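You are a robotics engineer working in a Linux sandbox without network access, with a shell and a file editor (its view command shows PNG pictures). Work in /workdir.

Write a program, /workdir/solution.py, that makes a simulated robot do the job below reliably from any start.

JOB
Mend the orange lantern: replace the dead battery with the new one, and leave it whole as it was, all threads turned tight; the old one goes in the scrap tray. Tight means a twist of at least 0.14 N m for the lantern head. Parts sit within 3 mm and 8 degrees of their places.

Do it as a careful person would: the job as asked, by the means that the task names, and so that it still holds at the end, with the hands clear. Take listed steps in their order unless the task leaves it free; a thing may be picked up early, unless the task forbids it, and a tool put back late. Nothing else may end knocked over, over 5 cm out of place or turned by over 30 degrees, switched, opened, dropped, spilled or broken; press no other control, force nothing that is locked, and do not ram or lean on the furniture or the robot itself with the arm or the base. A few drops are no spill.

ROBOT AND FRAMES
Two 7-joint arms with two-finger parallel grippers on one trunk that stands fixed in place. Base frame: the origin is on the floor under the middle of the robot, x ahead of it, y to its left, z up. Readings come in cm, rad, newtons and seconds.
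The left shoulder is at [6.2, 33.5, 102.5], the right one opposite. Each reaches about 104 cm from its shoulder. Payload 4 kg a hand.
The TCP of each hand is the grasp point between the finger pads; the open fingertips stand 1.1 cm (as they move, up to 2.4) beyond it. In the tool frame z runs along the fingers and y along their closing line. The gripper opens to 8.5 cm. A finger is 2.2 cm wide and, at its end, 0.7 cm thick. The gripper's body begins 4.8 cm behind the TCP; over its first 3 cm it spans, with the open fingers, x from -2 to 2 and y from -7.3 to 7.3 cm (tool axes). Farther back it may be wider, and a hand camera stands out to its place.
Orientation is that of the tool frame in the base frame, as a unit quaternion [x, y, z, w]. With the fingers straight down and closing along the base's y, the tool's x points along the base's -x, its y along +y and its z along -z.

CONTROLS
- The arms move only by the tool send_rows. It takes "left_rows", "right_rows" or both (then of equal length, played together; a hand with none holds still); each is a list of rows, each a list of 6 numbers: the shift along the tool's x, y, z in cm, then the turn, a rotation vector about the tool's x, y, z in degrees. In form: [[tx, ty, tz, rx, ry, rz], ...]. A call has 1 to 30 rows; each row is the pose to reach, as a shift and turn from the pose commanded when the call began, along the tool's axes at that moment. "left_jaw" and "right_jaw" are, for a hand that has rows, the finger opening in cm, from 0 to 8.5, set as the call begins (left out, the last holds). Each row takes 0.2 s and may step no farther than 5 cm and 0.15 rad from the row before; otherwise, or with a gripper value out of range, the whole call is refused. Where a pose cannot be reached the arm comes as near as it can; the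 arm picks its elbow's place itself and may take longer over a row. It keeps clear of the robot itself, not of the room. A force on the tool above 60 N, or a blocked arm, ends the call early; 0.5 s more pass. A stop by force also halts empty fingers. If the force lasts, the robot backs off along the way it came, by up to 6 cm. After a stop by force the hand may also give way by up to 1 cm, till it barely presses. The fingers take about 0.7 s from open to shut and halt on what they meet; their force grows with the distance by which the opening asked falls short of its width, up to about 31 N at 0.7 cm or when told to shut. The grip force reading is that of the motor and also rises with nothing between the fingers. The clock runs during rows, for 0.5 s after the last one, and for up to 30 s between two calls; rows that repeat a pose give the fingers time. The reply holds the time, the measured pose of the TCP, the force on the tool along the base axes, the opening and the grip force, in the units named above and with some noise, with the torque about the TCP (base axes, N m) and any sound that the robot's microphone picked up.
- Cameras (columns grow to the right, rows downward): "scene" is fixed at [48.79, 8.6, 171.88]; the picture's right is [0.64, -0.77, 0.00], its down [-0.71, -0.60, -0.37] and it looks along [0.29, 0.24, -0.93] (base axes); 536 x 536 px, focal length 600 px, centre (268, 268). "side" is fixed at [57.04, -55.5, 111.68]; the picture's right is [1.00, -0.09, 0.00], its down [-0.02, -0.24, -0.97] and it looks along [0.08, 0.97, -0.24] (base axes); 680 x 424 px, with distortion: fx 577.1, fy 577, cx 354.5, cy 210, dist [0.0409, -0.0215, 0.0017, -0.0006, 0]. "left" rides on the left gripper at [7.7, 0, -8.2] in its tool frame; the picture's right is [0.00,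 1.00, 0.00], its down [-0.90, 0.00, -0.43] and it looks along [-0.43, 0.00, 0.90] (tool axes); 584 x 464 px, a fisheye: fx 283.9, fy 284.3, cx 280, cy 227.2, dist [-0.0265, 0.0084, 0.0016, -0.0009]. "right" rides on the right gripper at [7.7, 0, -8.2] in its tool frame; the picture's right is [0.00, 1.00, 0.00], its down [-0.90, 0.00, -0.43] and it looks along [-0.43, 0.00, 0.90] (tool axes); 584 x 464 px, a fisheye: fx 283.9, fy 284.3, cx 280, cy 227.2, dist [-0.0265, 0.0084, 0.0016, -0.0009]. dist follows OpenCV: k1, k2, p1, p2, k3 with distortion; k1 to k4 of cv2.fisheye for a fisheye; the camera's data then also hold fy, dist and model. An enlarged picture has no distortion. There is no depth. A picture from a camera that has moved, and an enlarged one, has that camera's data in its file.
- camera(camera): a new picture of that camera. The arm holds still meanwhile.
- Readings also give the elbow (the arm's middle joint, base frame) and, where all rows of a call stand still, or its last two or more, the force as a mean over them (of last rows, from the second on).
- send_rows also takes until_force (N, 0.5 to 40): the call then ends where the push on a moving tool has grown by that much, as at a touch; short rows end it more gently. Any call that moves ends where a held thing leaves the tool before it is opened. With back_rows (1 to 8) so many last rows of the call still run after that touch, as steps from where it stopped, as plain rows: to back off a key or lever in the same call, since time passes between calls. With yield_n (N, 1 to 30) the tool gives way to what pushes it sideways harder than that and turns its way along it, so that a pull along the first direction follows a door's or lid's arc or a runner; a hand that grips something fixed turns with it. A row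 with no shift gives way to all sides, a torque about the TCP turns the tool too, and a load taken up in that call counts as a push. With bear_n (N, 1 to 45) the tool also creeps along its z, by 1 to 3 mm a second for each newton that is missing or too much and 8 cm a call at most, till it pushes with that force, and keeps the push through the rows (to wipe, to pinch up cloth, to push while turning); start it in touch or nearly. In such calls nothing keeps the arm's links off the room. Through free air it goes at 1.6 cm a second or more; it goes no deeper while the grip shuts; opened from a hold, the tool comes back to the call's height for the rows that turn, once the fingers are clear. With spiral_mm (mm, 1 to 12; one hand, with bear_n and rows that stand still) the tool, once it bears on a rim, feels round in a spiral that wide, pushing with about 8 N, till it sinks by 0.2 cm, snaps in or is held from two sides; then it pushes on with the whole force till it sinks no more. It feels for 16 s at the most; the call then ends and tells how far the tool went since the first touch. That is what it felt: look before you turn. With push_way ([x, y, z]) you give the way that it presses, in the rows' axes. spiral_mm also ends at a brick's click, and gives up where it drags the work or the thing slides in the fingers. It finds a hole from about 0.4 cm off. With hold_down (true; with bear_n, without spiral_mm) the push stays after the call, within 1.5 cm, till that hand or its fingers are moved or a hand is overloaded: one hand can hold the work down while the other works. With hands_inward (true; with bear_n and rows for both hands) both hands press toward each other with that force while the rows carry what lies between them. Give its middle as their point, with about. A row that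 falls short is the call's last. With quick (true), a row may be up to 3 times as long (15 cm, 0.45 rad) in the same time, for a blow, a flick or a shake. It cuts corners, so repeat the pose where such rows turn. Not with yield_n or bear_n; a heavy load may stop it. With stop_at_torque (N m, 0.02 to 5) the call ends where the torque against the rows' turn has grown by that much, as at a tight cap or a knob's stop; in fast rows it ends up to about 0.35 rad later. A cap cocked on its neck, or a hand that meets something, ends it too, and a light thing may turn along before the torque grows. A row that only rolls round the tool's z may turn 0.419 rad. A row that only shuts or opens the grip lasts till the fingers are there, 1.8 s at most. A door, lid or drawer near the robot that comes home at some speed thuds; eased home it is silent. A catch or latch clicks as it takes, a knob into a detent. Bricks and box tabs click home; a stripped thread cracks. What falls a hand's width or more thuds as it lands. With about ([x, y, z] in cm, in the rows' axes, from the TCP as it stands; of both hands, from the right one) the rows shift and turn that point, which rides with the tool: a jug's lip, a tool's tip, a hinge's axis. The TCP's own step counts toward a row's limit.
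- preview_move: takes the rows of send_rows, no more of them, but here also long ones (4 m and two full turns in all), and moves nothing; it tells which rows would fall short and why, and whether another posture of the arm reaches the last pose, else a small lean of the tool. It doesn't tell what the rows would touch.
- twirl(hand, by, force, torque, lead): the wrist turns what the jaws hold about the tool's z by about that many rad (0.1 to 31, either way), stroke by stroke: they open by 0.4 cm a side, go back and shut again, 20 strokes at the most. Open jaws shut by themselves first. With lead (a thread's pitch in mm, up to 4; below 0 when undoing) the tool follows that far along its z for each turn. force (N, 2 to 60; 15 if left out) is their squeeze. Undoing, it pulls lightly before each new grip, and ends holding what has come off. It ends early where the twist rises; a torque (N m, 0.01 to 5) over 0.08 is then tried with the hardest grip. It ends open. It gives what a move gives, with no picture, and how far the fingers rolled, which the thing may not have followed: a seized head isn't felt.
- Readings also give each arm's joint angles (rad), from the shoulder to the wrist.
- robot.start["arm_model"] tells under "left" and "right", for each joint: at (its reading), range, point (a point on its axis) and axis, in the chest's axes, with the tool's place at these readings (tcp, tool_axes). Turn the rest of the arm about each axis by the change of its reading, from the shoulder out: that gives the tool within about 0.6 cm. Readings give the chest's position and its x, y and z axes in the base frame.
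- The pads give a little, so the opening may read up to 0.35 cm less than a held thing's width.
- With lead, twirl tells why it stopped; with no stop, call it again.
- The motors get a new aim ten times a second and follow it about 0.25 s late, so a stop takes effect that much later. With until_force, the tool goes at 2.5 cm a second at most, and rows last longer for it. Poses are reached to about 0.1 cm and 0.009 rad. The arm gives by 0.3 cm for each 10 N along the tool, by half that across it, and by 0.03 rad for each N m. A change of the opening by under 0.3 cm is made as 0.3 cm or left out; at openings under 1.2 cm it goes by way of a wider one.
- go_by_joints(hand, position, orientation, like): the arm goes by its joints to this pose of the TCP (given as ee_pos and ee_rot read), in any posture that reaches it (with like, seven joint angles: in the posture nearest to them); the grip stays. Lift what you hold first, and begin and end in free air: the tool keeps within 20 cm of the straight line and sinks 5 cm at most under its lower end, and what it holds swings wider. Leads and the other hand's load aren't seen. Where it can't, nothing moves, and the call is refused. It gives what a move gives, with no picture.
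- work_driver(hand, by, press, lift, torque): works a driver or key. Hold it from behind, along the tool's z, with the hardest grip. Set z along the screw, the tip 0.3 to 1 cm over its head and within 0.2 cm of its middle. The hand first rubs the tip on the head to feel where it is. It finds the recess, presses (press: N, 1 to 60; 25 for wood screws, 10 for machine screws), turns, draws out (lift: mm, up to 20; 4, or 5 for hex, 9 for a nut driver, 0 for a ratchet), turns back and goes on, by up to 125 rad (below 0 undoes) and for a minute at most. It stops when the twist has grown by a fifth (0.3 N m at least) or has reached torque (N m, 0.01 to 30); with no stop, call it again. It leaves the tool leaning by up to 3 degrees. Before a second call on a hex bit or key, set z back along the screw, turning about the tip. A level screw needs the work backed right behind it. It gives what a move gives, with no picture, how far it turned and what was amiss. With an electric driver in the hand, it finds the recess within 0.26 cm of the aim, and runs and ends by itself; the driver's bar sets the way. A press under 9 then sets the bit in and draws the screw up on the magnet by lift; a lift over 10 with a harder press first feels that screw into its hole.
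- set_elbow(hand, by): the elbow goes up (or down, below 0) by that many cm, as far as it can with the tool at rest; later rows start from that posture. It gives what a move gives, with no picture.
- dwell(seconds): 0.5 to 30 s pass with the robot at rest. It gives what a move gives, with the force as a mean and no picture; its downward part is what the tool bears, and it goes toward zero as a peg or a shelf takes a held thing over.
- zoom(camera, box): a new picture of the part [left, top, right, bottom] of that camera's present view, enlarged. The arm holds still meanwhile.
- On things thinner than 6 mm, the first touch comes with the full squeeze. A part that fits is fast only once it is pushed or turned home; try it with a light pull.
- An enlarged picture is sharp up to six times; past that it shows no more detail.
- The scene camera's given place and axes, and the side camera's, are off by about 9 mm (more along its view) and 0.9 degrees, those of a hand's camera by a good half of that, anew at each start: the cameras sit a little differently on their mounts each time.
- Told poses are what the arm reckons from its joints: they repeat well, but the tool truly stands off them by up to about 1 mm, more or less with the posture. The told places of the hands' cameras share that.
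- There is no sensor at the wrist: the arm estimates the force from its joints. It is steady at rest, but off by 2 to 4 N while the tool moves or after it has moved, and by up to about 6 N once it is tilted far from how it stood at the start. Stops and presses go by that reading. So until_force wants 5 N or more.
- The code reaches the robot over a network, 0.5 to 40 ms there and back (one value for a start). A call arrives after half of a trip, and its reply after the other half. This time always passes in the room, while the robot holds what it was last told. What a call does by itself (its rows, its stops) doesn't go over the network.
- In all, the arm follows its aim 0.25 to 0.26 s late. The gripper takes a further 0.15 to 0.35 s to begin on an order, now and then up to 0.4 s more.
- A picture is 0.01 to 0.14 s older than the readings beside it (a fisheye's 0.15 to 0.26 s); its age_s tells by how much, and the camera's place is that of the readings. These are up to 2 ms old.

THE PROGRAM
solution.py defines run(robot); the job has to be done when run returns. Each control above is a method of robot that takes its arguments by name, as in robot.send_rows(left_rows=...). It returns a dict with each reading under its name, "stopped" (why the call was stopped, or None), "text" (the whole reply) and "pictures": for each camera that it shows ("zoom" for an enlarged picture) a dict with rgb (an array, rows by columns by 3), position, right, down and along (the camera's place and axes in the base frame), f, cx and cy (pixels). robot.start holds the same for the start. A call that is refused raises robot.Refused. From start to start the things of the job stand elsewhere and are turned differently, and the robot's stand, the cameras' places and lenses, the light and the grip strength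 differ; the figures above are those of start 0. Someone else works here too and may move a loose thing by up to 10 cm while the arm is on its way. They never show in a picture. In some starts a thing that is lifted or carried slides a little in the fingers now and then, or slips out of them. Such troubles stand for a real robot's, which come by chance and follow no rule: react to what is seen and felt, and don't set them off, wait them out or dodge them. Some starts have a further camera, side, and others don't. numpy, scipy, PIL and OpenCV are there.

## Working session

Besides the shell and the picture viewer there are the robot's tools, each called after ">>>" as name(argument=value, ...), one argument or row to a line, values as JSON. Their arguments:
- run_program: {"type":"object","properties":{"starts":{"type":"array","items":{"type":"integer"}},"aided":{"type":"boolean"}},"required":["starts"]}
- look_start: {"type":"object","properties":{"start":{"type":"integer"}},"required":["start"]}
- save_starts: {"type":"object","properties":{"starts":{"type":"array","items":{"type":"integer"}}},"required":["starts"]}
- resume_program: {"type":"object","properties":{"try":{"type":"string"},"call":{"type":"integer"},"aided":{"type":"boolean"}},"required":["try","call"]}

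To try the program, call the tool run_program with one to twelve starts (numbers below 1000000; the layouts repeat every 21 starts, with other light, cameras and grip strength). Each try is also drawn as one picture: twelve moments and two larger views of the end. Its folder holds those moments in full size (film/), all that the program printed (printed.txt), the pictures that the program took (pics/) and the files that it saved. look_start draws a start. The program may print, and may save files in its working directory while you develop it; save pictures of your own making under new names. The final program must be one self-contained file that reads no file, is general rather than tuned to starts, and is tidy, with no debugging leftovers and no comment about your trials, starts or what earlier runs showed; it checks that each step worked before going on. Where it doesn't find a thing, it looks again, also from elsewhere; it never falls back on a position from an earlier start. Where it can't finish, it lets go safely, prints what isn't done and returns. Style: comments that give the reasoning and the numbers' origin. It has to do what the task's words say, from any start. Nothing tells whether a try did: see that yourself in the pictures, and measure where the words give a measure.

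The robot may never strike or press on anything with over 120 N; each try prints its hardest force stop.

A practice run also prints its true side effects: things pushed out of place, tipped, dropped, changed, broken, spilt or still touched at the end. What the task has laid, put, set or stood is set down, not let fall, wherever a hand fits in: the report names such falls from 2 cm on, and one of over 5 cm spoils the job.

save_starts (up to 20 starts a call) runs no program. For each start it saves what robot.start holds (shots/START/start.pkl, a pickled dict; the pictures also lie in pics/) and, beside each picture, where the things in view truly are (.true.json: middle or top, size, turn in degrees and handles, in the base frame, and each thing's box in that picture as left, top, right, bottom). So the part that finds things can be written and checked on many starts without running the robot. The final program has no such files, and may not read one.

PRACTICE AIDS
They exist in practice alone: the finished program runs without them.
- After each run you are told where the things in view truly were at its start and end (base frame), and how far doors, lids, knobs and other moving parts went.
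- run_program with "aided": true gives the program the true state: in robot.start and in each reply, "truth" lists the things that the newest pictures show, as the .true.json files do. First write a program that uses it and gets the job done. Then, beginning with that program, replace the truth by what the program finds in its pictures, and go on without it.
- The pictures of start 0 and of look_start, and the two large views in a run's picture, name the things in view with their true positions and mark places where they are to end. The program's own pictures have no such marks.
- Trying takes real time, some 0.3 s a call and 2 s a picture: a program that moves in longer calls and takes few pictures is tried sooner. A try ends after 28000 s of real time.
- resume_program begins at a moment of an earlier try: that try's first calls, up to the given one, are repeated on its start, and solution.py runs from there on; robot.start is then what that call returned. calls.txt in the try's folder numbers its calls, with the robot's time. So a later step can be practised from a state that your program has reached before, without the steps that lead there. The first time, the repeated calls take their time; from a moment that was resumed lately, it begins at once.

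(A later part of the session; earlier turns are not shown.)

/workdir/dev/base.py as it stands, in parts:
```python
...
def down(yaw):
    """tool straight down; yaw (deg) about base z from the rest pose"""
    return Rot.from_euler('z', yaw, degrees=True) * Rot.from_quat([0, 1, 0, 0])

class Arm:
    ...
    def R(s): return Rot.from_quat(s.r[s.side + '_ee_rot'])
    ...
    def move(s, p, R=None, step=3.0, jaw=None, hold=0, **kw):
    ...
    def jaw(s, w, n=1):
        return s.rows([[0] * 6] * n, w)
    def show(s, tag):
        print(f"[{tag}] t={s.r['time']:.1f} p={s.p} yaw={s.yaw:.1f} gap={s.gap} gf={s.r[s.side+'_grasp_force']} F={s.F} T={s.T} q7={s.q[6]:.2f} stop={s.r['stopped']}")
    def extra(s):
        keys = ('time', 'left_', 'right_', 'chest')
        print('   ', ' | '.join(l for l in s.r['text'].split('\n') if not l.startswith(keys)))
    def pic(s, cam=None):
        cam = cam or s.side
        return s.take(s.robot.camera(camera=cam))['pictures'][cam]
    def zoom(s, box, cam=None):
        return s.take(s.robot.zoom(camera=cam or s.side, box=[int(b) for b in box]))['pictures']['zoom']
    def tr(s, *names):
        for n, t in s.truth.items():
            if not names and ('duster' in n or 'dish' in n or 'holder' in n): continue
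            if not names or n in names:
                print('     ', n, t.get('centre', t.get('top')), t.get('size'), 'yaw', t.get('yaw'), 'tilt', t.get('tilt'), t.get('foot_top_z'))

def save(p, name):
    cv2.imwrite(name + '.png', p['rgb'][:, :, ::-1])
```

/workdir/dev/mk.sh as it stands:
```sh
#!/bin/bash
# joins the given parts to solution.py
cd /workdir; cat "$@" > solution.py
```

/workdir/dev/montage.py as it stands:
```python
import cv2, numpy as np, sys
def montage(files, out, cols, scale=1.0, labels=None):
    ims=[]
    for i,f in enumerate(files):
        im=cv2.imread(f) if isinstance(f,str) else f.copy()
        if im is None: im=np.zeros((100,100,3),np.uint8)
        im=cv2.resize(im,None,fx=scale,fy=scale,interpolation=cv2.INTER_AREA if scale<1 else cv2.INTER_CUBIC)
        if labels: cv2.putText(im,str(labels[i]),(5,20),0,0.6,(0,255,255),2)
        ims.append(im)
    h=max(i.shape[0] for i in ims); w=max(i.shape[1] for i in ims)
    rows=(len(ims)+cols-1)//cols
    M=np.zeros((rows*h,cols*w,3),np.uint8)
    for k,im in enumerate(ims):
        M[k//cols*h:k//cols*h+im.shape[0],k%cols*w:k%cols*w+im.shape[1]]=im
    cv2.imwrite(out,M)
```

```bash
cd /workdir; cat > dev/last.sh <<'E'
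#!/bin/bash
ls -d /workdir/runs/*/ | sort | tail -${1:-1}
E
chmod +x dev/last.sh; cat $(dev/last.sh)printed.txt
```

```text
[above] t=3.0 p=[68.68 36.74 95.97] yaw=-90.2 gap=8.52 gf=0.0 F=[-1.7  0.8  1.6] T=[-0.14 -0.17 -0.05] q7=-1.34 stop=None
[at] t=5.9 p=[68.69 36.7  83.47] yaw=-179.9 gap=8.52 gf=0.0 F=[-0.8 -0.5  1.2] T=[ 0.02 -0.05  0.06] q7=0.11 stop=None
[grip] t=7.8 p=[68.68 36.66 83.51] yaw=-179.8 gap=5.68 gf=30.6 F=[-0.7 -0.5  1. ] T=[ 0.02 -0.01  0.03] q7=0.11 stop=None
    left joints allow a turn about the tool's z of: [3.316, -3.491]
[bear] t=9.3 p=[68.7  36.66 83.5 ] yaw=-179.8 gap=5.68 gf=31.0 F=[-6.2 -0.6 15. ] T=[0.02 0.16 0.05] q7=0.11 stop=None
    left joints allow a turn about the tool's z of: [3.316, -3.665]
      lantern body [68.7, 36.7, 76.9] [8.4, 8.4, 5.8] yaw -90.0 tilt 0 [74.0, 79.8]
      lantern head [68.7, 36.7, 82.5] [5.7, 5.7, 7.2] yaw -90.0 tilt 0 [78.8, 86.1]
[turn] t=12.7 p=[68.75 36.66 83.52] yaw=-149.8 gap=5.68 gf=30.4 F=[-5.7 -1.3 15.1] T=[ 0.04 -0.03 -0.03] q7=-0.35 stop=None
    left joints allow a turn about the tool's z of: [3.84, -3.142]
      lantern body [68.7, 36.7, 76.9] [8.4, 8.4, 5.8] yaw -89.0 tilt 0 [74.0, 79.8]
      lantern head [68.8, 36.7, 82.5] [5.7, 5.7, 7.2] yaw -60.0 tilt 0 [78.8, 86.1]
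[turn] t=16.1 p=[68.77 36.67 83.52] yaw=-119.9 gap=5.68 gf=30.7 F=[-2.6 -1.4 15.9] T=[-0.01  0.22 -0.06] q7=-0.82 stop=None
    left joints allow a turn about the tool's z of: [4.363, -2.618]
      lantern body [68.8, 36.7, 76.9] [8.4, 8.4, 5.8] yaw -89.0 tilt 0 [74.0, 79.8]
      lantern head [68.8, 36.7, 82.5] [5.7, 5.7, 7.2] yaw -30.0 tilt 0 [78.9, 86.1]
[turn] t=19.5 p=[68.79 36.67 83.52] yaw=-90.2 gap=5.68 gf=30.8 F=[-4.9 -0.5 15.6] T=[-0.05 -0.24 -0.07] q7=-1.28 stop=None
    left joints allow a turn about the tool's z of: [4.887, -1.92]
      lantern body [68.8, 36.7, 76.9] [8.4, 8.4, 5.8] yaw -89.0 tilt 0 [74.0, 79.8]
      lantern head [68.8, 36.7, 82.5] [5.7, 5.7, 7.2] yaw 0.0 tilt 0 [78.9, 86.1]
[turn] t=22.8 p=[68.82 36.67 83.53] yaw=-59.8 gap=5.68 gf=30.7 F=[-4.  -0.4 14.8] T=[-0.15 -0.11  0.  ] q7=-1.76 stop=None
    left joints allow a turn about the tool's z of: [5.411, -1.396]
      lantern body [68.8, 36.7, 76.9] [8.4, 8.4, 5.8] yaw -89.0 tilt 0 [74.0, 79.8]
      lantern head [68.8, 36.7, 82.5] [5.7, 5.7, 7.2] yaw 30.0 tilt 0 [78.9, 86.2]
[turn free] t=25.4 p=[68.84 36.68 83.54] yaw=-29.7 gap=5.68 gf=30.8 F=[-3.6 -0.8 14.2] T=[-0.04 -0.22 -0.07] q7=-2.24 stop=None
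    left joints allow a turn about the tool's z of: [5.934, -0.873]
      lantern body [68.8, 36.7, 76.9] [8.4, 8.4, 5.8] yaw -89.0 tilt 0 [74.0, 79.8]
      lantern head [68.8, 36.7, 82.5] [5.7, 5.7, 7.2] yaw 60.0 tilt 0 [78.9, 86.2]
[turn free] t=28.0 p=[68.85 36.68 83.54] yaw=-0.1 gap=5.68 gf=30.5 F=[-3.2  0.  14.2] T=[-0.2  -0.19 -0.1 ] q7=-2.71 stop=None
    left joints allow a turn about the tool's z of: [6.283, -0.349]
      lantern body [68.8, 36.7, 76.9] [8.4, 8.4, 5.8] yaw -89.0 tilt 0 [74.0, 79.8]
      lantern head [68.8, 36.7, 82.6] [5.7, 5.7, 7.2] yaw 89.0 tilt 0 [78.9, 86.2]
[twirl] t=49.1 p=[68.77 36.79 83.64] yaw=0.6 gap=7.09 gf=0.1 F=[-0.5  0.5  1.5] T=[-0.18 -0.01 -0.12] q7=-2.73 stop=None
    fingers rolled: -3.142 | strokes: 2
      lantern body [68.8, 36.8, 76.9] [8.4, 8.4, 5.8] yaw -76.0 tilt 0 [74.0, 79.8]
      lantern head [68.8, 36.8, 82.7] [5.7, 5.7, 7.2] yaw -90.0 tilt 0 [79.0, 86.3]
[twirl] t=70.2 p=[68.62 36.88 83.76] yaw=0.7 gap=7.09 gf=0.0 F=[-2.  -0.6  1.1] T=[ 0.1  -0.22 -0.09] q7=-2.74 stop=None
    fingers rolled: -3.142 | strokes: 2
      lantern body [68.7, 36.9, 76.9] [8.4, 8.4, 5.8] yaw -73.0 tilt 0 [74.0, 79.8]
      lantern head [68.7, 36.9, 82.8] [5.7, 5.7, 7.2] yaw 90.0 tilt 0 [79.1, 86.4]
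[twirl] t=91.9 p=[68.58 37.2  83.91] yaw=0.7 gap=7.09 gf=0.0 F=[-1.5  0.2  1.1] T=[-0.05 -0.13 -0.14] q7=-2.74 stop=None
    fingers rolled: -3.142 | strokes: 2
      lantern body [68.5, 37.2, 76.9] [8.4, 8.4, 5.8] yaw -66.0 tilt 0 [74.0, 79.8]
      lantern head [68.5, 37.2, 82.9] [5.7, 5.7, 7.2] yaw -90.0 tilt 0 [79.2, 86.5]
[twirl] t=113.1 p=[68.66 37.34 84.06] yaw=0.6 gap=7.09 gf=0.1 F=[-0.5  0.   1. ] T=[ 0.03 -0.07 -0.04] q7=-2.74 stop=None
    fingers rolled: -3.142 | strokes: 2
      lantern body [68.8, 37.3, 76.9] [8.4, 8.4, 5.8] yaw -47.0 tilt 0 [74.0, 79.8]
      lantern head [68.8, 37.3, 82.9] [5.7, 5.7, 7.2] yaw 90.0 tilt 0 [79.3, 86.6]
[twirl] t=134.6 p=[68.73 37.44 84.21] yaw=0.5 gap=7.09 gf=0.0 F=[-0.8  0.   1.3] T=[ 0.01 -0.09 -0.01] q7=-2.75 stop=None
    fingers rolled: -3.142 | strokes: 2
      lantern body [68.6, 37.5, 76.9] [8.4, 8.4, 5.8] yaw -38.0 tilt 0 [74.0, 79.8]
      lantern head [68.6, 37.5, 83.0] [5.7, 5.7, 7.2] yaw -91.0 tilt 0 [79.4, 86.7]
[twirl] t=153.7 p=[68.54 37.43 84.87] yaw=0.5 gap=5.68 gf=31.3 F=[-0.4  1.   0. ] T=[-0.11 -0.04 -0.1 ] q7=-2.75 stop=it has come off its thread and is still held
    fingers rolled: -3.142 | strokes: 2 | stopped: it has come off its thread and is still held
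      lantern body [68.6, 37.5, 76.9] [8.4, 8.4, 5.8] yaw -38.0 tilt 0 [74.0, 79.8]
      lantern head [68.6, 37.5, 83.6] [5.7, 5.7, 7.2] yaw 89.0 tilt 0 [80.0, 87.2]
```

```bash
cd /workdir; tail -5 $(dev/last.sh)calls.txt; cat > dev/e1.py <<'E'

def run(robot):
    a = Arm(robot, 'left')
    a.pic('side'); a.tr()
    p0 = a.p
    a.move(p0+[0,0,8], step=0.5); a.show('lift'); a.extra()
    save(a.zoom([310,190,440,320],'side'), 's1'); a.tr()
    save(a.pic(),'h1')
    a.move(p0+[-10,-10,8]); a.show('lift'); a.extra()
    save(a.zoom([330,230,430,320],'side'), 's2'); a.tr()
    save(a.zoom([170,255,260,345],'scene'), 's3'); a.tr()
    a.move([58.5,26.5,80]); a.show('down')
    a.move([58.5,26.5,78], step=0.2, until_force=6); a.show('down'); a.extra()
    a.jaw(8.5); a.show('open')
    a.move([58.5,26.5,95]); a.show('up')
    a.move([68.6,37.5,95]); a.show('up')
    save(a.zoom([220,140,350,270]),'h2'); a.tr()
    a.move([63.6,37.5,89]); a.show('up')
    save(a.zoom([200,200,370,370]),'h3'); a.tr()
E
dev/mk.sh dev/base.py dev/e1.py
```

```text
26 134.6 s twirl
27 134.6 s camera
28 153.7 s twirl
29 153.7 s camera
30 153.8 s zoom
```

>>> resume_program(
  try="runs/004_start0",
  call=28,
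  aided=true,
)

```text
start 0: the program ran to its end; ended at 169 s after 15 calls; force stops 0; side effects: none; picture: runs/005_start0/film.png
truly, at the start (base frame, cm): lantern body middle [68.7, 36.7, 76.9], turned -90.0 degrees; new battery middle [59.9, 41.2, 77.1], turned -86.0 degrees; reflector cup middle [68.7, 36.7, 83.3], turned -90.0 degrees; thick lens middle [68.7, 36.7, 85.0], turned -90.0 degrees; lantern head middle [68.7, 36.7, 82.5], turned -90.0 degrees; scrap tray inside top [81.2, 21.0, 74.4], turned -90.0 degrees; duster middle [63.8, 8.0, 75.6], its own corners [[55.3, 17.1, 74.6], [53.4, -1.1, 74.5], [74.4, -1.0, 74.5], [74.6, 17.1, 74.5]], 54% lying open; rag dish middle [64.0, 8.0, 75.1], turned -90.0 degrees
truly, at the end (base frame, cm): lantern body middle [68.6, 37.5, 76.9], turned -38.0 degrees; new battery middle [59.9, 41.2, 77.1], turned -86.0 degrees; contact cap middle [68.6, 37.5, 80.9], turned -38.0 degrees; light puck middle [68.6, 37.5, 82.5], turned -38.0 degrees; reflector cup middle [68.6, 37.5, 83.3], turned -38.0 degrees; thick lens middle [68.6, 37.5, 85.0], turned -38.0 degrees; lantern head middle [58.7, 26.5, 77.6], turned 89.0 degrees; scrap tray inside top [81.2, 21.0, 74.4], turned -90.0 degrees; scrap tray middle [81.2, 21.0, 75.5], turned -90.0 degrees; duster middle [63.8, 8.0, 75.6], its own corners [[55.3, 17.1, 74.6], [53.4, -1.1, 74.5], [74.4, -1.0, 74.5], [74.6, 17.1, 74.5]], 54% lying open; rag dish middle [64.0, 8.0, 75.1], turned -90.0 degrees; lantern leaflet middle [101.7, 21.4, 87.3], turned -88.0 degrees
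 tool changed by as much as was asked; the commanded pose now lies on the row's line, as far along as the tool got
    left joints allow a turn about the tool's z of: [6.283, -0.349] | stopped in row 8 (left hand): the force on the tool changed by as much as was asked; the commanded pose now lies on the row's line, as far along as the tool got
[open] t=164.3 p=[58.57 26.43 78.87] yaw=0.5 gap=8.48 gf=0.0 F=[-1.2 -0.7  1.9] T=[ 0.13 -0.18 -0.04] q7=-2.79 stop=None
[up] t=166.0 p=[58.49 26.45 95.01] yaw=0.5 gap=8.48 gf=0.0 F=[-2.4  0.3  0.6] T=[-0.12 -0.29 -0.1 ] q7=-2.91 stop=None
[up] t=167.6 p=[68.53 37.6  94.95] yaw=0.5 gap=8.48 gf=0.0 F=[-0.8  0.1  1.9] T=[-0.2  -0.21  0.  ] q7=-2.81 stop=None
      lantern body [68.6, 37.5, 76.9] [8.4, 8.4, 5.8] yaw -38.0 tilt 0 [74.0, 79.8]
      new battery [59.9, 41.2, 77.1] [3.5, 2.2, 6.2] yaw -86.0 tilt 0 [74.0, 80.2]
      reflector cup [68.6, 37.5, 83.3] [4.7, 4.7, 3.0] yaw -38.0 tilt 0 [81.8, 84.8]
      thick lens [68.6, 37.5, 85.0] [4.1, 4.1, 1.3] yaw -38.0 tilt 0 [84.4, 85.7]
      lantern head [58.7, 26.5, 77.6] [5.7, 5.7, 7.2] yaw 89.0 tilt 0 [74.0, 81.2]
      scrap tray inside [81.2, 21.0, 74.4] [11.4, 9.4] yaw -90.0 tilt None None
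      scrap tray [81.2, 21.0, 75.5] [12.0, 10.0, 3.0] yaw -90.0 tilt 0 [74.0, 77.0]
      lantern leaflet [101.7, 21.4, 87.3] [42.0, 19.3, 26.5] yaw -88.0 tilt 0 [74.0, 100.5]
      contact cap [68.6, 37.5, 80.9] [4.8, 4.8, 2.3] yaw -38.0 tilt 0 [79.8, 82.1]
      light puck [68.6, 37.5, 82.5] [2.8, 2.8, 1.5] yaw -38.0 tilt 0 [81.8, 83.3]
[up] t=168.8 p=[63.58 37.43 89.12] yaw=0.5 gap=8.48 gf=0.0 F=[-0.3  0.2  0.8] T=[ 0.   -0.07 -0.04] q7=-2.71 stop=None
      lantern body [68.6, 37.5, 76.9] [8.4, 8.4, 5.8] yaw -38.0 tilt 0 [74.0, 79.8]
      new battery [59.9, 41.2, 77.1] [3.5, 2.2, 6.2] yaw -86.0 tilt 0 [74.0, 80.2]
      reflector cup [68.6, 37.5, 83.3] [4.7, 4.7, 3.0] yaw -38.0 tilt 0 [81.8, 84.8]
      thick lens [68.6, 37.5, 85.0] [4.1, 4.1, 1.3] yaw -38.0 tilt 0 [84.4, 85.7]
      lantern head [58.7, 26.5, 77.6] [5.7, 5.7, 7.2] yaw 89.0 tilt 0 [74.0, 81.2]
      scrap tray inside [81.2, 21.0, 74.4] [11.4, 9.4] yaw -90.0 tilt None None
      scrap tray [81.2, 21.0, 75.5] [12.0, 10.0, 3.0] yaw -90.0 tilt 0 [74.0, 77.0]
      lantern leaflet [101.7, 21.4, 87.3] [42.0, 19.3, 26.5] yaw -88.0 tilt 0 [74.0, 100.5]
      contact cap [68.6, 37.5, 80.9] [4.8, 4.8, 2.3] yaw -38.0 tilt 0 [79.8, 82.1]
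      light puck [68.6, 37.5, 82.5] [2.8, 2.8, 1.5] yaw -38.0 tilt 0 [81.8, 83.3]
```

```bash
cd /workdir; cat $(dev/last.sh)printed.txt; cat > dev/mm.py <<'E'
import sys,glob; sys.path.insert(0,'/workdir/dev')
from montage import montage
d=sorted(glob.glob('/workdir/runs/*/'))[-1]
args=sys.argv[1:]
if args[0].startswith('runs/'): d='/workdir/'+args.pop(0)+'/'
cols=int(args[0]); sc=float(args[1]); fs=[]
for n in args[2:]: fs+=sorted(glob.glob(d+n+'.png'))
montage(fs,'/workdir/dev/m1.png',cols,sc,[f.split('/')[-1][:-4] for f in fs])
E
python3 dev/mm.py 3 1 s1 s2 s3 h1 h2 h3
```

```text
      lantern body [68.6, 37.5, 76.9] [8.4, 8.4, 5.8] yaw -38.0 tilt 0 [74.0, 79.8]
      new battery [59.9, 41.2, 77.1] [3.5, 2.2, 6.2] yaw -86.0 tilt 0 [74.0, 80.2]
      reflector cup [68.6, 37.5, 83.3] [4.7, 4.7, 3.0] yaw -38.0 tilt 0 [81.8, 84.8]
      thick lens [68.6, 37.5, 85.0] [4.1, 4.1, 1.3] yaw -38.0 tilt 0 [84.4, 85.7]
      lantern head [68.6, 37.5, 83.6] [5.7, 5.7, 7.2] yaw 89.0 tilt 0 [80.0, 87.2]
      scrap tray inside [81.2, 21.0, 74.4] [11.4, 9.4] yaw -90.0 tilt None None
      scrap tray [81.2, 21.0, 75.5] [12.0, 10.0, 3.0] yaw -90.0 tilt 0 [74.0, 77.0]
      lantern leaflet [101.7, 21.4, 87.3] [42.0, 19.3, 26.5] yaw -88.0 tilt 0 [74.0, 100.5]
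[lift] t=157.5 p=[68.57 37.4  92.86] yaw=0.5 gap=5.68 gf=30.6 F=[-0.6  0.5 -0.2] T=[-0.06  0.08 -0.12] q7=-2.80 stop=None
    left joints allow a turn about the tool's z of: [6.283, -0.349]
      lantern body [68.6, 37.5, 76.9] [8.4, 8.4, 5.8] yaw -38.0 tilt 0 [74.0, 79.8]
      new battery [59.9, 41.2, 77.1] [3.5, 2.2, 6.2] yaw -86.0 tilt 0 [74.0, 80.2]
      reflector cup [68.6, 37.5, 83.3] [4.7, 4.7, 3.0] yaw -38.0 tilt 0 [81.8, 84.8]
      thick lens [68.6, 37.5, 85.0] [4.1, 4.1, 1.3] yaw -38.0 tilt 0 [84.4, 85.7]
      lantern head [68.7, 37.4, 91.6] [5.7, 5.7, 7.2] yaw 89.0 tilt 0 [88.0, 95.3]
      scrap tray inside [81.2, 21.0, 74.4] [11.4, 9.4] yaw -90.0 tilt None None
      scrap tray [81.2, 21.0, 75.5] [12.0, 10.0, 3.0] yaw -90.0 tilt 0 [74.0, 77.0]
      lantern leaflet [101.7, 21.4, 87.3] [42.0, 19.3, 26.5] yaw -88.0 tilt 0 [74.0, 100.5]
      contact cap [68.6, 37.5, 80.9] [4.8, 4.8, 2.3] yaw -38.0 tilt 0 [79.8, 82.1]
[lift] t=159.1 p=[58.5  27.47 92.85] yaw=0.6 gap=5.68 gf=30.5 F=[-0.7  0.6  0.9] T=[ 0.05 -0.01 -0.02] q7=-2.88 stop=None
    left joints allow a turn about the tool's z of: [6.283, -0.349]
      lantern body [68.6, 37.5, 76.9] [8.4, 8.4, 5.8] yaw -38.0 tilt 0 [74.0, 79.8]
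      new battery [59.9, 41.2, 77.1] [3.5, 2.2, 6.2] yaw -86.0 tilt 0 [74.0, 80.2]
      reflector cup [68.6, 37.5, 83.3] [4.7, 4.7, 3.0] yaw -38.0 tilt 0 [81.8, 84.8]
      thick lens [68.6, 37.5, 85.0] [4.1, 4.1, 1.3] yaw -38.0 tilt 0 [84.4, 85.7]
      lantern head [58.6, 27.5, 91.6] [5.7, 5.7, 7.2] yaw 89.0 tilt 0 [88.0, 95.2]
      scrap tray inside [81.2, 21.0, 74.4] [11.4, 9.4] yaw -90.0 tilt None None
      scrap tray [81.2, 21.0, 75.5] [12.0, 10.0, 3.0] yaw -90.0 tilt 0 [74.0, 77.0]
      lantern leaflet [101.7, 21.4, 87.3] [42.0, 19.3, 26.5] yaw -88.0 tilt 0 [74.0, 100.5]
      contact cap [68.6, 37.5, 80.9] [4.8, 4.8, 2.3] yaw -38.0 tilt 0 [79.8, 82.1]
      lantern body [68.6, 37.5, 76.9] [8.4, 8.4, 5.8] yaw -38.0 tilt 0 [74.0, 79.8]
      new battery [59.9, 41.2, 77.1] [3.5, 2.2, 6.2] yaw -86.0 tilt 0 [74.0, 80.2]
      reflector cup [68.6, 37.5, 83.3] [4.7, 4.7, 3.0] yaw -38.0 tilt 0 [81.8, 84.8]
      thick lens [68.6, 37.5, 85.0] [4.1, 4.1, 1.3] yaw -38.0 tilt 0 [84.4, 85.7]
      lantern head [58.6, 27.4, 91.6] [5.7, 5.7, 7.2] yaw 89.0 tilt 0 [88.0, 95.2]
      scrap tray inside [81.2, 21.0, 74.4] [11.4, 9.4] yaw -90.0 tilt None None
      scrap tray [81.2, 21.0, 75.5] [12.0, 10.0, 3.0] yaw -90.0 tilt 0 [74.0, 77.0]
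      lantern leaflet [101.7, 21.4, 87.3] [42.0, 19.3, 26.5] yaw -88.0 tilt 0 [74.0, 100.5]
      contact cap [68.6, 37.5, 80.9] [4.8, 4.8, 2.3] yaw -38.0 tilt 0 [79.8, 82.1]
[down] t=160.8 p=[58.54 26.52 79.94] yaw=0.6 gap=5.68 gf=30.6 F=[-0.3  0.4  0.4] T=[-0.07 -0.06 -0.02] q7=-2.80 stop=None
[down] t=162.9 p=[58.57 26.43 78.87] yaw=0.5 gap=5.68 gf=30.8 F=[-1.3 -0.5  2. ] T=[ 0.12 -0.18 -0.04] q7=-2.79 stop=stopped in row 8 (left hand): the force on the tool changed by as much as was asked; the commanded pose now lies on the row's line, as far along as the tool got
    left joints allow a turn about the tool's z of: [6.283, -0.349] | stopped in row 8 (left hand): the force on the tool changed by as much as was asked; the commanded pose now lies on the row's line, as far along as the tool got
[open] t=164.3 p=[58.57 26.43 78.87] yaw=0.5 gap=8.48 gf=0.0 F=[-1.2 -0.7  1.9] T=[ 0.13 -0.18 -0.04] q7=-2.79 stop=None
[up] t=166.0 p=[58.49 26.45 95.01] yaw=0.5 gap=8.48 gf=0.0 F=[-2.4  0.3  0.6] T=[-0.12 -0.29 -0.1 ] q7=-2.91 stop=None
[up] t=167.6 p=[68.53 37.6  94.95] yaw=0.5 gap=8.48 gf=0.0 F=[-0.8  0.1  1.9] T=[-0.2  -0.21  0.  ] q7=-2.81 stop=None
      lantern body [68.6, 37.5, 76.9] [8.4, 8.4, 5.8] yaw -38.0 tilt 0 [74.0, 79.8]
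      new battery [59.9, 41.2, 77.1] [3.5, 2.2, 6.2] yaw -86.0 tilt 0 [74.0, 80.2]
      reflector cup [68.6, 37.5, 83.3] [4.7, 4.7, 3.0] yaw -38.0 tilt 0 [81.8, 84.8]
      thick lens [68.6, 37.5, 85.0] [4.1, 4.1, 1.3] yaw -38.0 tilt 0 [84.4, 85.7]
      lantern head [58.7, 26.5, 77.6] [5.7, 5.7, 7.2] yaw 89.0 tilt 0 [74.0, 81.2]
      scrap tray inside [81.2, 21.0, 74.4] [11.4, 9.4] yaw -90.0 tilt None None
      scrap tray [81.2, 21.0, 75.5] [12.0, 10.0, 3.0] yaw -90.0 tilt 0 [74.0, 77.0]
      lantern leaflet [101.7, 21.4, 87.3] [42.0, 19.3, 26.5] yaw -88.0 tilt 0 [74.0, 100.5]
      contact cap [68.6, 37.5, 80.9] [4.8, 4.8, 2.3] yaw -38.0 tilt 0 [79.8, 82.1]
      light puck [68.6, 37.5, 82.5] [2.8, 2.8, 1.5] yaw -38.0 tilt 0 [81.8, 83.3]
[up] t=168.8 p=[63.58 37.43 89.12] yaw=0.5 gap=8.48 gf=0.0 F=[-0.3  0.2  0.8] T=[ 0.   -0.07 -0.04] q7=-2.71 stop=None
      lantern body [68.6, 37.5, 76.9] [8.4, 8.4, 5.8] yaw -38.0 tilt 0 [74.0, 79.8]
      new battery [59.9, 41.2, 77.1] [3.5, 2.2, 6.2] yaw -86.0 tilt 0 [74.0, 80.2]
      reflector cup [68.6, 37.5, 83.3] [4.7, 4.7, 3.0] yaw -38.0 tilt 0 [81.8, 84.8]
      thick lens [68.6, 37.5, 85.0] [4.1, 4.1, 1.3] yaw -38.0 tilt 0 [84.4, 85.7]
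      lantern head [58.7, 26.5, 77.6] [5.7, 5.7, 7.2] yaw 89.0 tilt 0 [74.0, 81.2]
      scrap tray inside [81.2, 21.0, 74.4] [11.4, 9.4] yaw -90.0 tilt None None
      scrap tray [81.2, 21.0, 75.5] [12.0, 10.0, 3.0] yaw -90.0 tilt 0 [74.0, 77.0]
      lantern leaflet [101.7, 21.4, 87.3] [42.0, 19.3, 26.5] yaw -88.0 tilt 0 [74.0, 100.5]
      contact cap [68.6, 37.5, 80.9] [4.8, 4.8, 2.3] yaw -38.0 tilt 0 [79.8, 82.1]
      light puck [68.6, 37.5, 82.5] [2.8, 2.8, 1.5] yaw -38.0 tilt 0 [81.8, 83.3]
```

View /workdir/dev/m1.png

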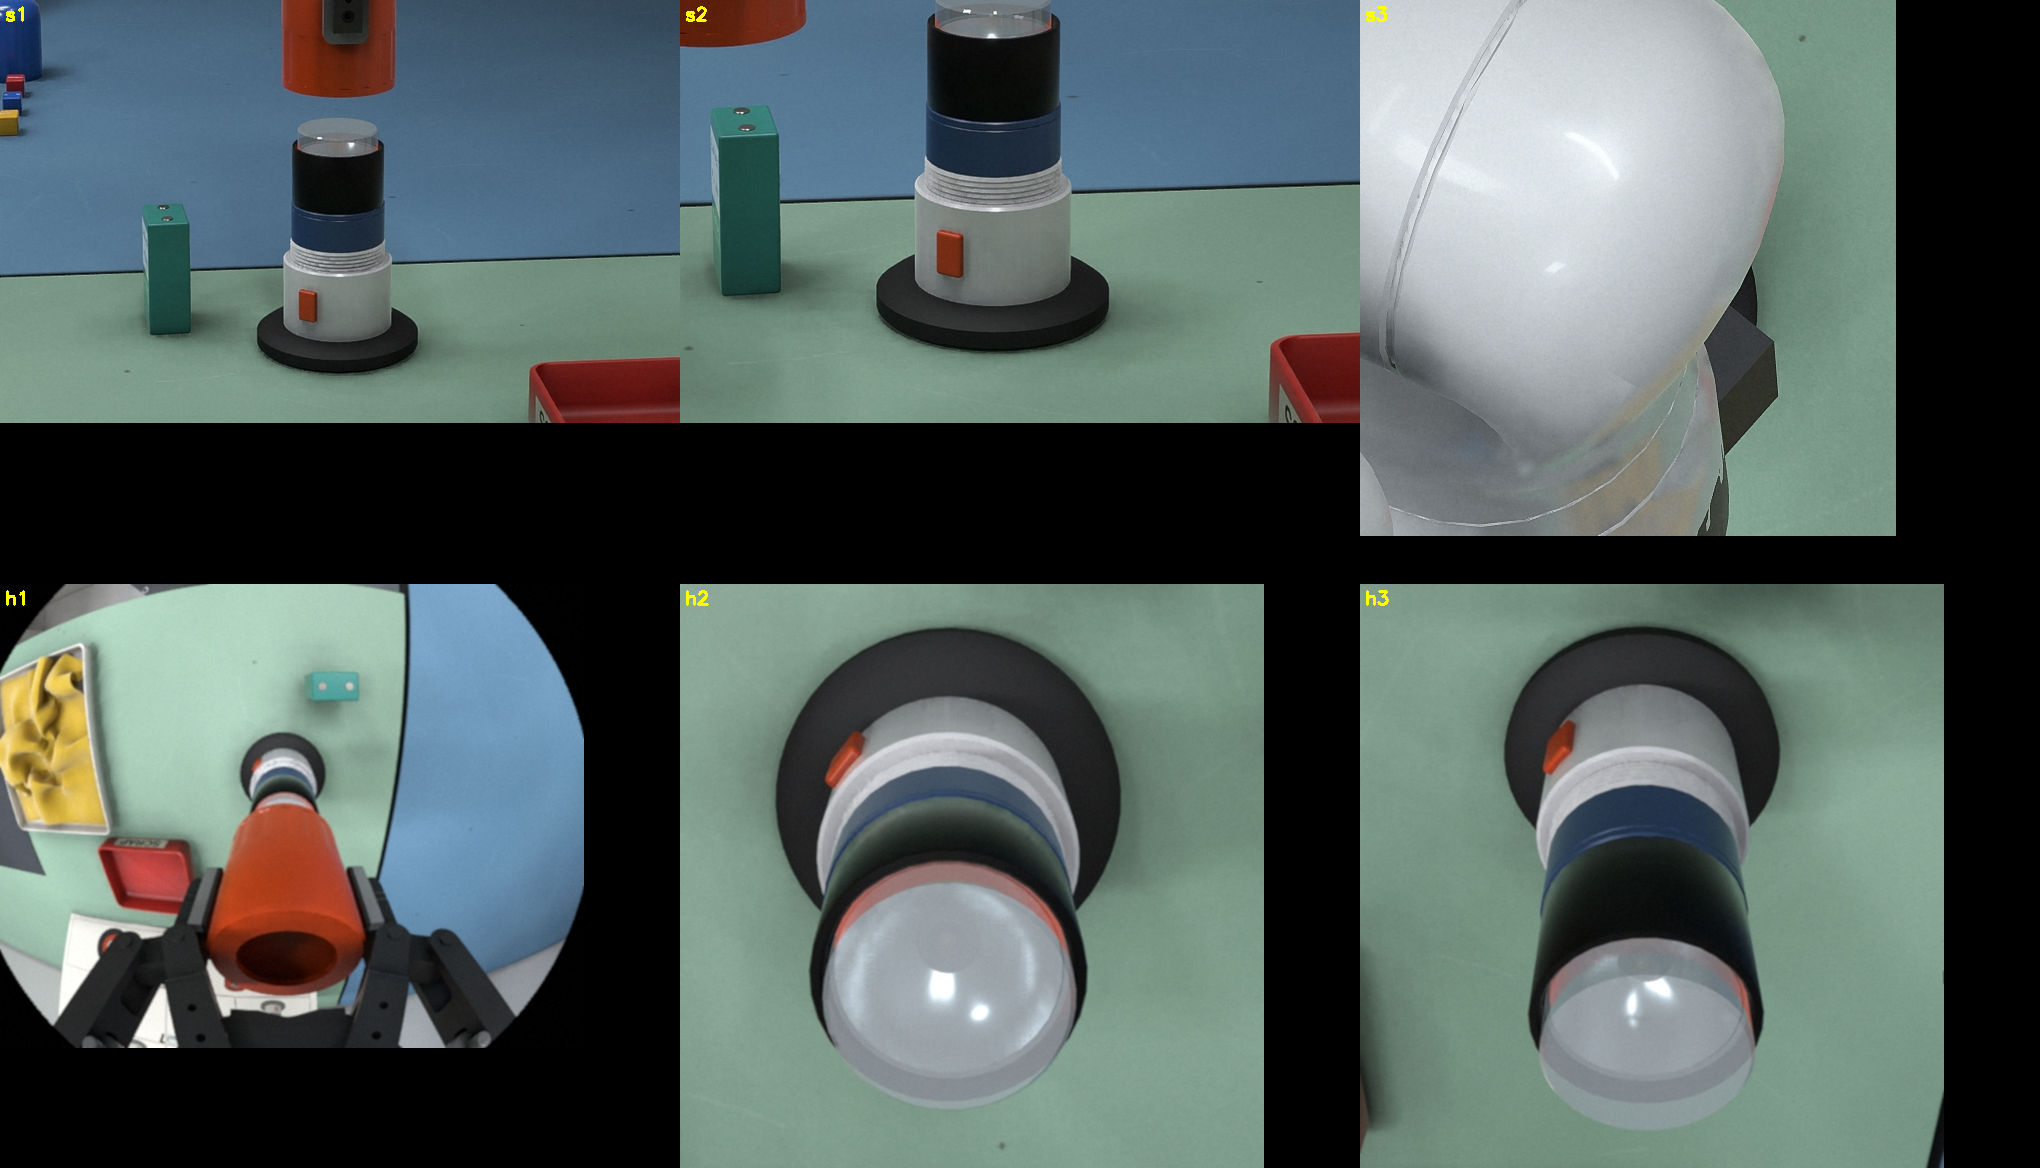

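```bash
cd /workdir; tail -2 $(dev/last.sh)calls.txt; cat > dev/e1.py <<'E'

def run(robot):
    a = Arm(robot, 'left')
    S=('contact cap','light puck','reflector cup','thick lens','lantern body','dead battery')
    a.move([68.6,37.5,92], down(0))
    a.move([68.6,37.5,82.3], down(0), jaw=6.5); a.show('at')
    a.jaw(0); a.show('grip')
    save(a.zoom([330,220,430,310],'side'), 's1')
    save(a.pic(),'h1')
    p0=a.p
    a.move(p0+[0,0,4], step=0.4); a.show('lift')
    save(a.zoom([330,200,430,290],'side'), 's2'); a.tr(*S)
    a.move([75,46,86.3], step=1)
    save(a.zoom([330,220,430,310],'side'), 's3')
    a.move([75,46,77.5], step=1)
    a.move([75,46,76], step=0.1, until_force=6); a.show('down')
    a.jaw(6.5); a.move([75,46,92]); 
    a.move([76,37.5,88], jaw=8.5)
    save(a.zoom([230,50,340,160]),'h2')
    a.move([68.6,37.5,88])
    save(a.zoom([220,140,350,270]),'h3'); a.tr(*S)
E
dev/mk.sh dev/base.py dev/e1.py
```

```text
42 168.8 s send_rows
43 168.8 s zoom
```

>>> resume_program(
  try="runs/005_start0",
  call=43,
  aided=true,
)

```text
start 0: the program ran to its end; ended at 190 s after 17 calls; force stops 0; side effects: none; picture: runs/006_start0/film.png
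truly, at the start (base frame, cm): lantern body middle [68.7, 36.7, 76.9], turned -90.0 degrees; new battery middle [59.9, 41.2, 77.1], turned -86.0 degrees; reflector cup middle [68.7, 36.7, 83.3], turned -90.0 degrees; thick lens middle [68.7, 36.7, 85.0], turned -90.0 degrees; lantern head middle [68.7, 36.7, 82.5], turned -90.0 degrees; scrap tray inside top [81.2, 21.0, 74.4], turned -90.0 degrees; duster middle [63.8, 8.0, 75.6], its own corners [[55.3, 17.1, 74.6], [53.4, -1.1, 74.5], [74.4, -1.0, 74.5], [74.6, 17.1, 74.5]], 54% lying open; rag dish middle [64.0, 8.0, 75.1], turned -90.0 degrees
truly, at the end (base frame, cm): lantern body middle [68.6, 37.5, 76.9], turned -38.0 degrees; new battery middle [59.9, 41.2, 77.1], turned -86.0 degrees; contact cap middle [75.0, 46.1, 75.1], turned -38.0 degrees; light puck middle [75.0, 46.1, 76.8], turned -38.0 degrees; reflector cup middle [75.0, 46.1, 77.5], turned -38.0 degrees; thick lens middle [75.0, 46.1, 79.2], turned -38.0 degrees; lantern head middle [58.7, 26.5, 77.6], turned 89.0 degrees; dead battery middle [68.6, 37.5, 78.3], turned -38.0 degrees; scrap tray inside top [81.2, 21.0, 74.4], turned -90.0 degrees; scrap tray middle [81.2, 21.0, 75.5], turned -90.0 degrees; duster middle [63.8, 8.0, 75.6], its own corners [[55.3, 17.1, 74.6], [53.4, -1.1, 74.5], [74.4, -1.0, 74.5], [74.6, 17.1, 74.5]], 54% lying open; rag dish middle [64.0, 8.0, 75.1], turned -90.0 degrees; lantern leaflet middle [101.7, 21.4, 87.3], turned -88.0 degrees
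[at] t=171.2 p=[68.65 37.51 82.28] yaw=0.0 gap=6.47 gf=0.1 F=[-1.7 -0.3  0.6] T=[-0.04 -0.27 -0.02] q7=-2.73 stop=None
[grip] t=172.9 p=[68.64 37.48 82.28] yaw=0.0 gap=4.76 gf=29.8 F=[-1.6 -0.3  0.7] T=[-0.02 -0.2  -0.03] q7=-2.73 stop=None
[lift] t=175.7 p=[68.61 37.52 86.33] yaw=0.0 gap=4.76 gf=30.5 F=[-1.1  0.7  0.1] T=[-0.17 -0.08 -0.24] q7=-2.75 stop=None
      lantern body [68.6, 37.5, 76.9] [8.4, 8.4, 5.8] yaw -38.0 tilt 0 [74.0, 79.8]
      contact cap [68.6, 37.5, 85.0] [4.8, 4.8, 2.3] yaw -38.0 tilt 0 [83.8, 86.2]
      light puck [68.6, 37.5, 86.6] [2.8, 2.8, 1.5] yaw -38.0 tilt 0 [85.8, 87.4]
      reflector cup [68.6, 37.6, 87.4] [4.7, 4.7, 3.0] yaw -38.0 tilt 0 [85.8, 88.9]
      thick lens [68.6, 37.6, 89.1] [4.1, 4.1, 1.3] yaw -38.0 tilt 0 [88.4, 89.8]
      dead battery [68.6, 37.5, 78.3] [3.5, 2.2, 6.2] yaw -38.0 tilt 0 [75.2, 81.4]
[down] t=184.7 p=[75.03 46.03 76.49] yaw=0.0 gap=4.76 gf=30.6 F=[-1.  -0.5  3. ] T=[ 0.15 -0.04  0.06] q7=-2.76 stop=stopped in row 15 (left hand): the force on the tool changed by as much as was asked; the commanded pose now lies on the row's line, as far along as the tool got
      lantern body [68.6, 37.5, 76.9] [8.4, 8.4, 5.8] yaw -38.0 tilt 0 [74.0, 79.8]
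      contact cap [75.0, 46.1, 75.1] [4.8, 4.8, 2.3] yaw -38.0 tilt 0 [74.0, 76.3]
      light puck [75.0, 46.1, 76.8] [2.8, 2.8, 1.5] yaw -38.0 tilt 0 [76.0, 77.5]
      reflector cup [75.0, 46.1, 77.5] [4.7, 4.7, 3.0] yaw -38.0 tilt 0 [76.0, 79.0]
      thick lens [75.0, 46.1, 79.2] [4.1, 4.1, 1.3] yaw -38.0 tilt 0 [78.6, 79.9]
      dead battery [68.6, 37.5, 78.3] [3.5, 2.2, 6.2] yaw -38.0 tilt 0 [75.2, 81.4]
```

```bash
cd /workdir; python3 dev/mm.py 3 0.8 s1 s2 s3 h1 h2 h3
```

```text
(no output)
```

View /workdir/dev/m1.png

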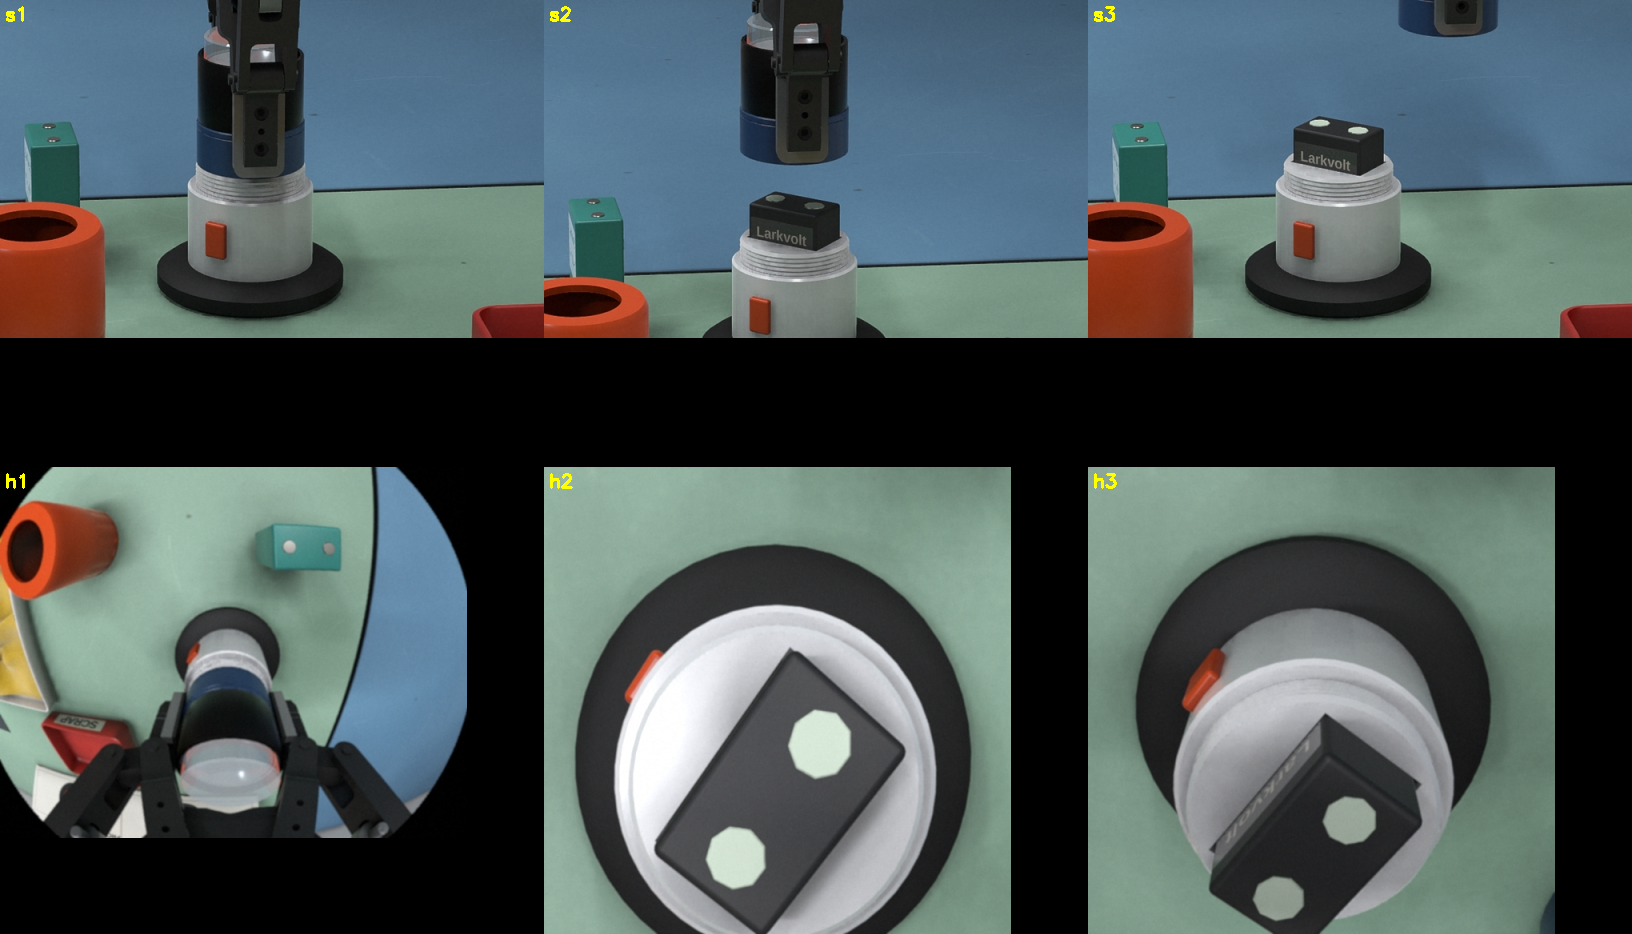

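```bash
cd /workdir; tail -1 $(dev/last.sh)calls.txt; cat > dev/e1.py <<'E'

def box_at(a, P, half):
    """zoom box round world point P in the hand camera (nominal)"""
    c = a.R.inv().apply(np.array(P)-a.p) - [7.7,0,-8.2]
    v = np.array([c[1], c@[-0.9018,0,-0.4322], c@[-0.4322,0,0.9018]])
    th = math.atan2(np.hypot(*v[:2]), v[2]); u = v[:2]/max(1e-9,np.hypot(*v[:2]))*th*284+[280,227]
    h = half/np.linalg.norm(v)*284
    return [u[0]-h,u[1]-h,u[0]+h,u[1]+h]
def run(robot):
    a = Arm(robot, 'left')
    S=('lantern body','dead battery')
    a.move([68.6,37.5,88], down(-38))
    a.move([68.6,37.5,82.5], down(-38), jaw=4); a.show('at')
    a.jaw(0); a.show('grip')
    save(a.zoom([330,220,430,310],'side'), 's1')
    save(a.zoom(box_at(a,[68.6,37.5,80],3.5)),'h1')
    p0=a.p
    a.move(p0+[0,0,6], step=0.4); a.show('lift')
    save(a.zoom(box_at(a,[68.6,37.5,83],5)),'h2');  a.tr(*S)
    a.move([81.2,21,88.5]);  a.move([81.2,21,82.5])
    a.move([81.2,21,80.5], step=0.1, until_force=6); a.show('down')
    a.jaw(4); a.move([81.2,21,92]); 
    a.move([68.6+6.1,37.5-4.7,88], jaw=8.5)
    save(a.zoom(box_at(a,[68.6,37.5,79.8],3)),'h3'); a.tr(*S)
    a.move([68.6,37.5,86])
    save(a.zoom(box_at(a,[68.6,37.5,79.8],3)),'h4')
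    a.move([59.9,41.2,92],down(0)); a.move([59.9,41.2,85],down(0))
    save(a.zoom(box_at(a,[59.9,41.2,78],3.5)),'h5')
    a.move([59.9,41.2,92],down(0)); a.move([59.9,41.2,92],down(-90)); a.move([59.9,41.2,92],down(-179)); a.move([59.9,41.2,85])
    save(a.zoom(box_at(a,[59.9,41.2,78],3.5)),'h6')
E
dev/mk.sh dev/base.py dev/e1.py
```

```text
60 190.2 s zoom
```

>>> resume_program(
  try="runs/006_start0",
  call=60,
  aided=true,
)

```text
start 0: the program ran to its end; ended at 241 s after 30 calls; force stops 0; side effects: none; picture: runs/007_start0/film.png
truly, at the start (base frame, cm): lantern body middle [68.7, 36.7, 76.9], turned -90.0 degrees; new battery middle [59.9, 41.2, 77.1], turned -86.0 degrees; reflector cup middle [68.7, 36.7, 83.3], turned -90.0 degrees; thick lens middle [68.7, 36.7, 85.0], turned -90.0 degrees; lantern head middle [68.7, 36.7, 82.5], turned -90.0 degrees; scrap tray inside top [81.2, 21.0, 74.4], turned -90.0 degrees; duster middle [63.8, 8.0, 75.6], its own corners [[55.3, 17.1, 74.6], [53.4, -1.1, 74.5], [74.4, -1.0, 74.5], [74.6, 17.1, 74.5]], 54% lying open; rag dish middle [64.0, 8.0, 75.1], turned -90.0 degrees
truly, at the end (base frame, cm): lantern body middle [68.6, 37.5, 76.9], turned -38.0 degrees; new battery middle [59.9, 41.2, 77.1], turned -86.0 degrees; contact cap middle [75.0, 46.1, 75.1], turned -38.0 degrees; light puck middle [75.0, 46.1, 76.8], turned -38.0 degrees; reflector cup middle [75.0, 46.1, 77.5], turned -38.0 degrees; thick lens middle [75.0, 46.1, 79.2], turned -38.0 degrees; lantern head middle [58.7, 26.5, 77.6], turned 89.0 degrees; dead battery middle [79.8, 22.0, 77.5], turned -37.0 degrees; scrap tray inside top [81.2, 21.0, 74.4], turned -90.0 degrees; scrap tray middle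 [81.2, 21.0, 75.5], turned -90.0 degrees; duster middle [63.8, 8.0, 75.6], its own corners [[55.3, 17.1, 74.6], [53.4, -1.1, 74.5], [74.4, -1.0, 74.5], [74.6, 17.1, 74.5]], 54% lying open; rag dish middle [64.0, 8.0, 75.1], turned -90.0 degrees
[at] t=193.2 p=[68.57 37.49 82.44] yaw=-37.6 gap=3.96 gf=0.0 F=[-0.7  0.4  0.5] T=[-0.04 -0.03 -0.07] q7=-2.15 stop=None
[grip] t=194.5 p=[68.57 37.49 82.46] yaw=-37.6 gap=2.2 gf=31.5 F=[-0.9  0.3  0.8] T=[-0.02 -0.06 -0.06] q7=-2.15 stop=None
[lift] t=198.2 p=[68.58 37.54 88.47] yaw=-37.6 gap=2.2 gf=30.4 F=[-1.   0.3 -0.3] T=[-0.17 -0.18 -0.09] q7=-2.18 stop=None
      lantern body [68.6, 37.5, 76.9] [8.4, 8.4, 5.8] yaw -38.0 tilt 0 [74.0, 79.8]
      dead battery [68.6, 37.5, 84.3] [3.5, 2.2, 6.2] yaw -38.0 tilt 0 [81.2, 87.4]
[down] t=224.1 p=[79.45 22.07 81.84] yaw=-37.8 gap=2.2 gf=30.7 F=[-1.2  0.5  0.9] T=[-0.14 -0.06  0.11] q7=-2.62 stop=None
      lantern body [68.6, 37.5, 76.9] [8.4, 8.4, 5.8] yaw -38.0 tilt 0 [74.0, 79.8]
      dead battery [79.8, 22.0, 77.5] [3.5, 2.2, 6.2] yaw -37.0 tilt 0 [74.4, 80.6]
```

```bash
cd /workdir; python3 dev/mm.py 4 0.75 s1 h1 h2 h3 h4 h5 h6
```

```text
(no output)
```

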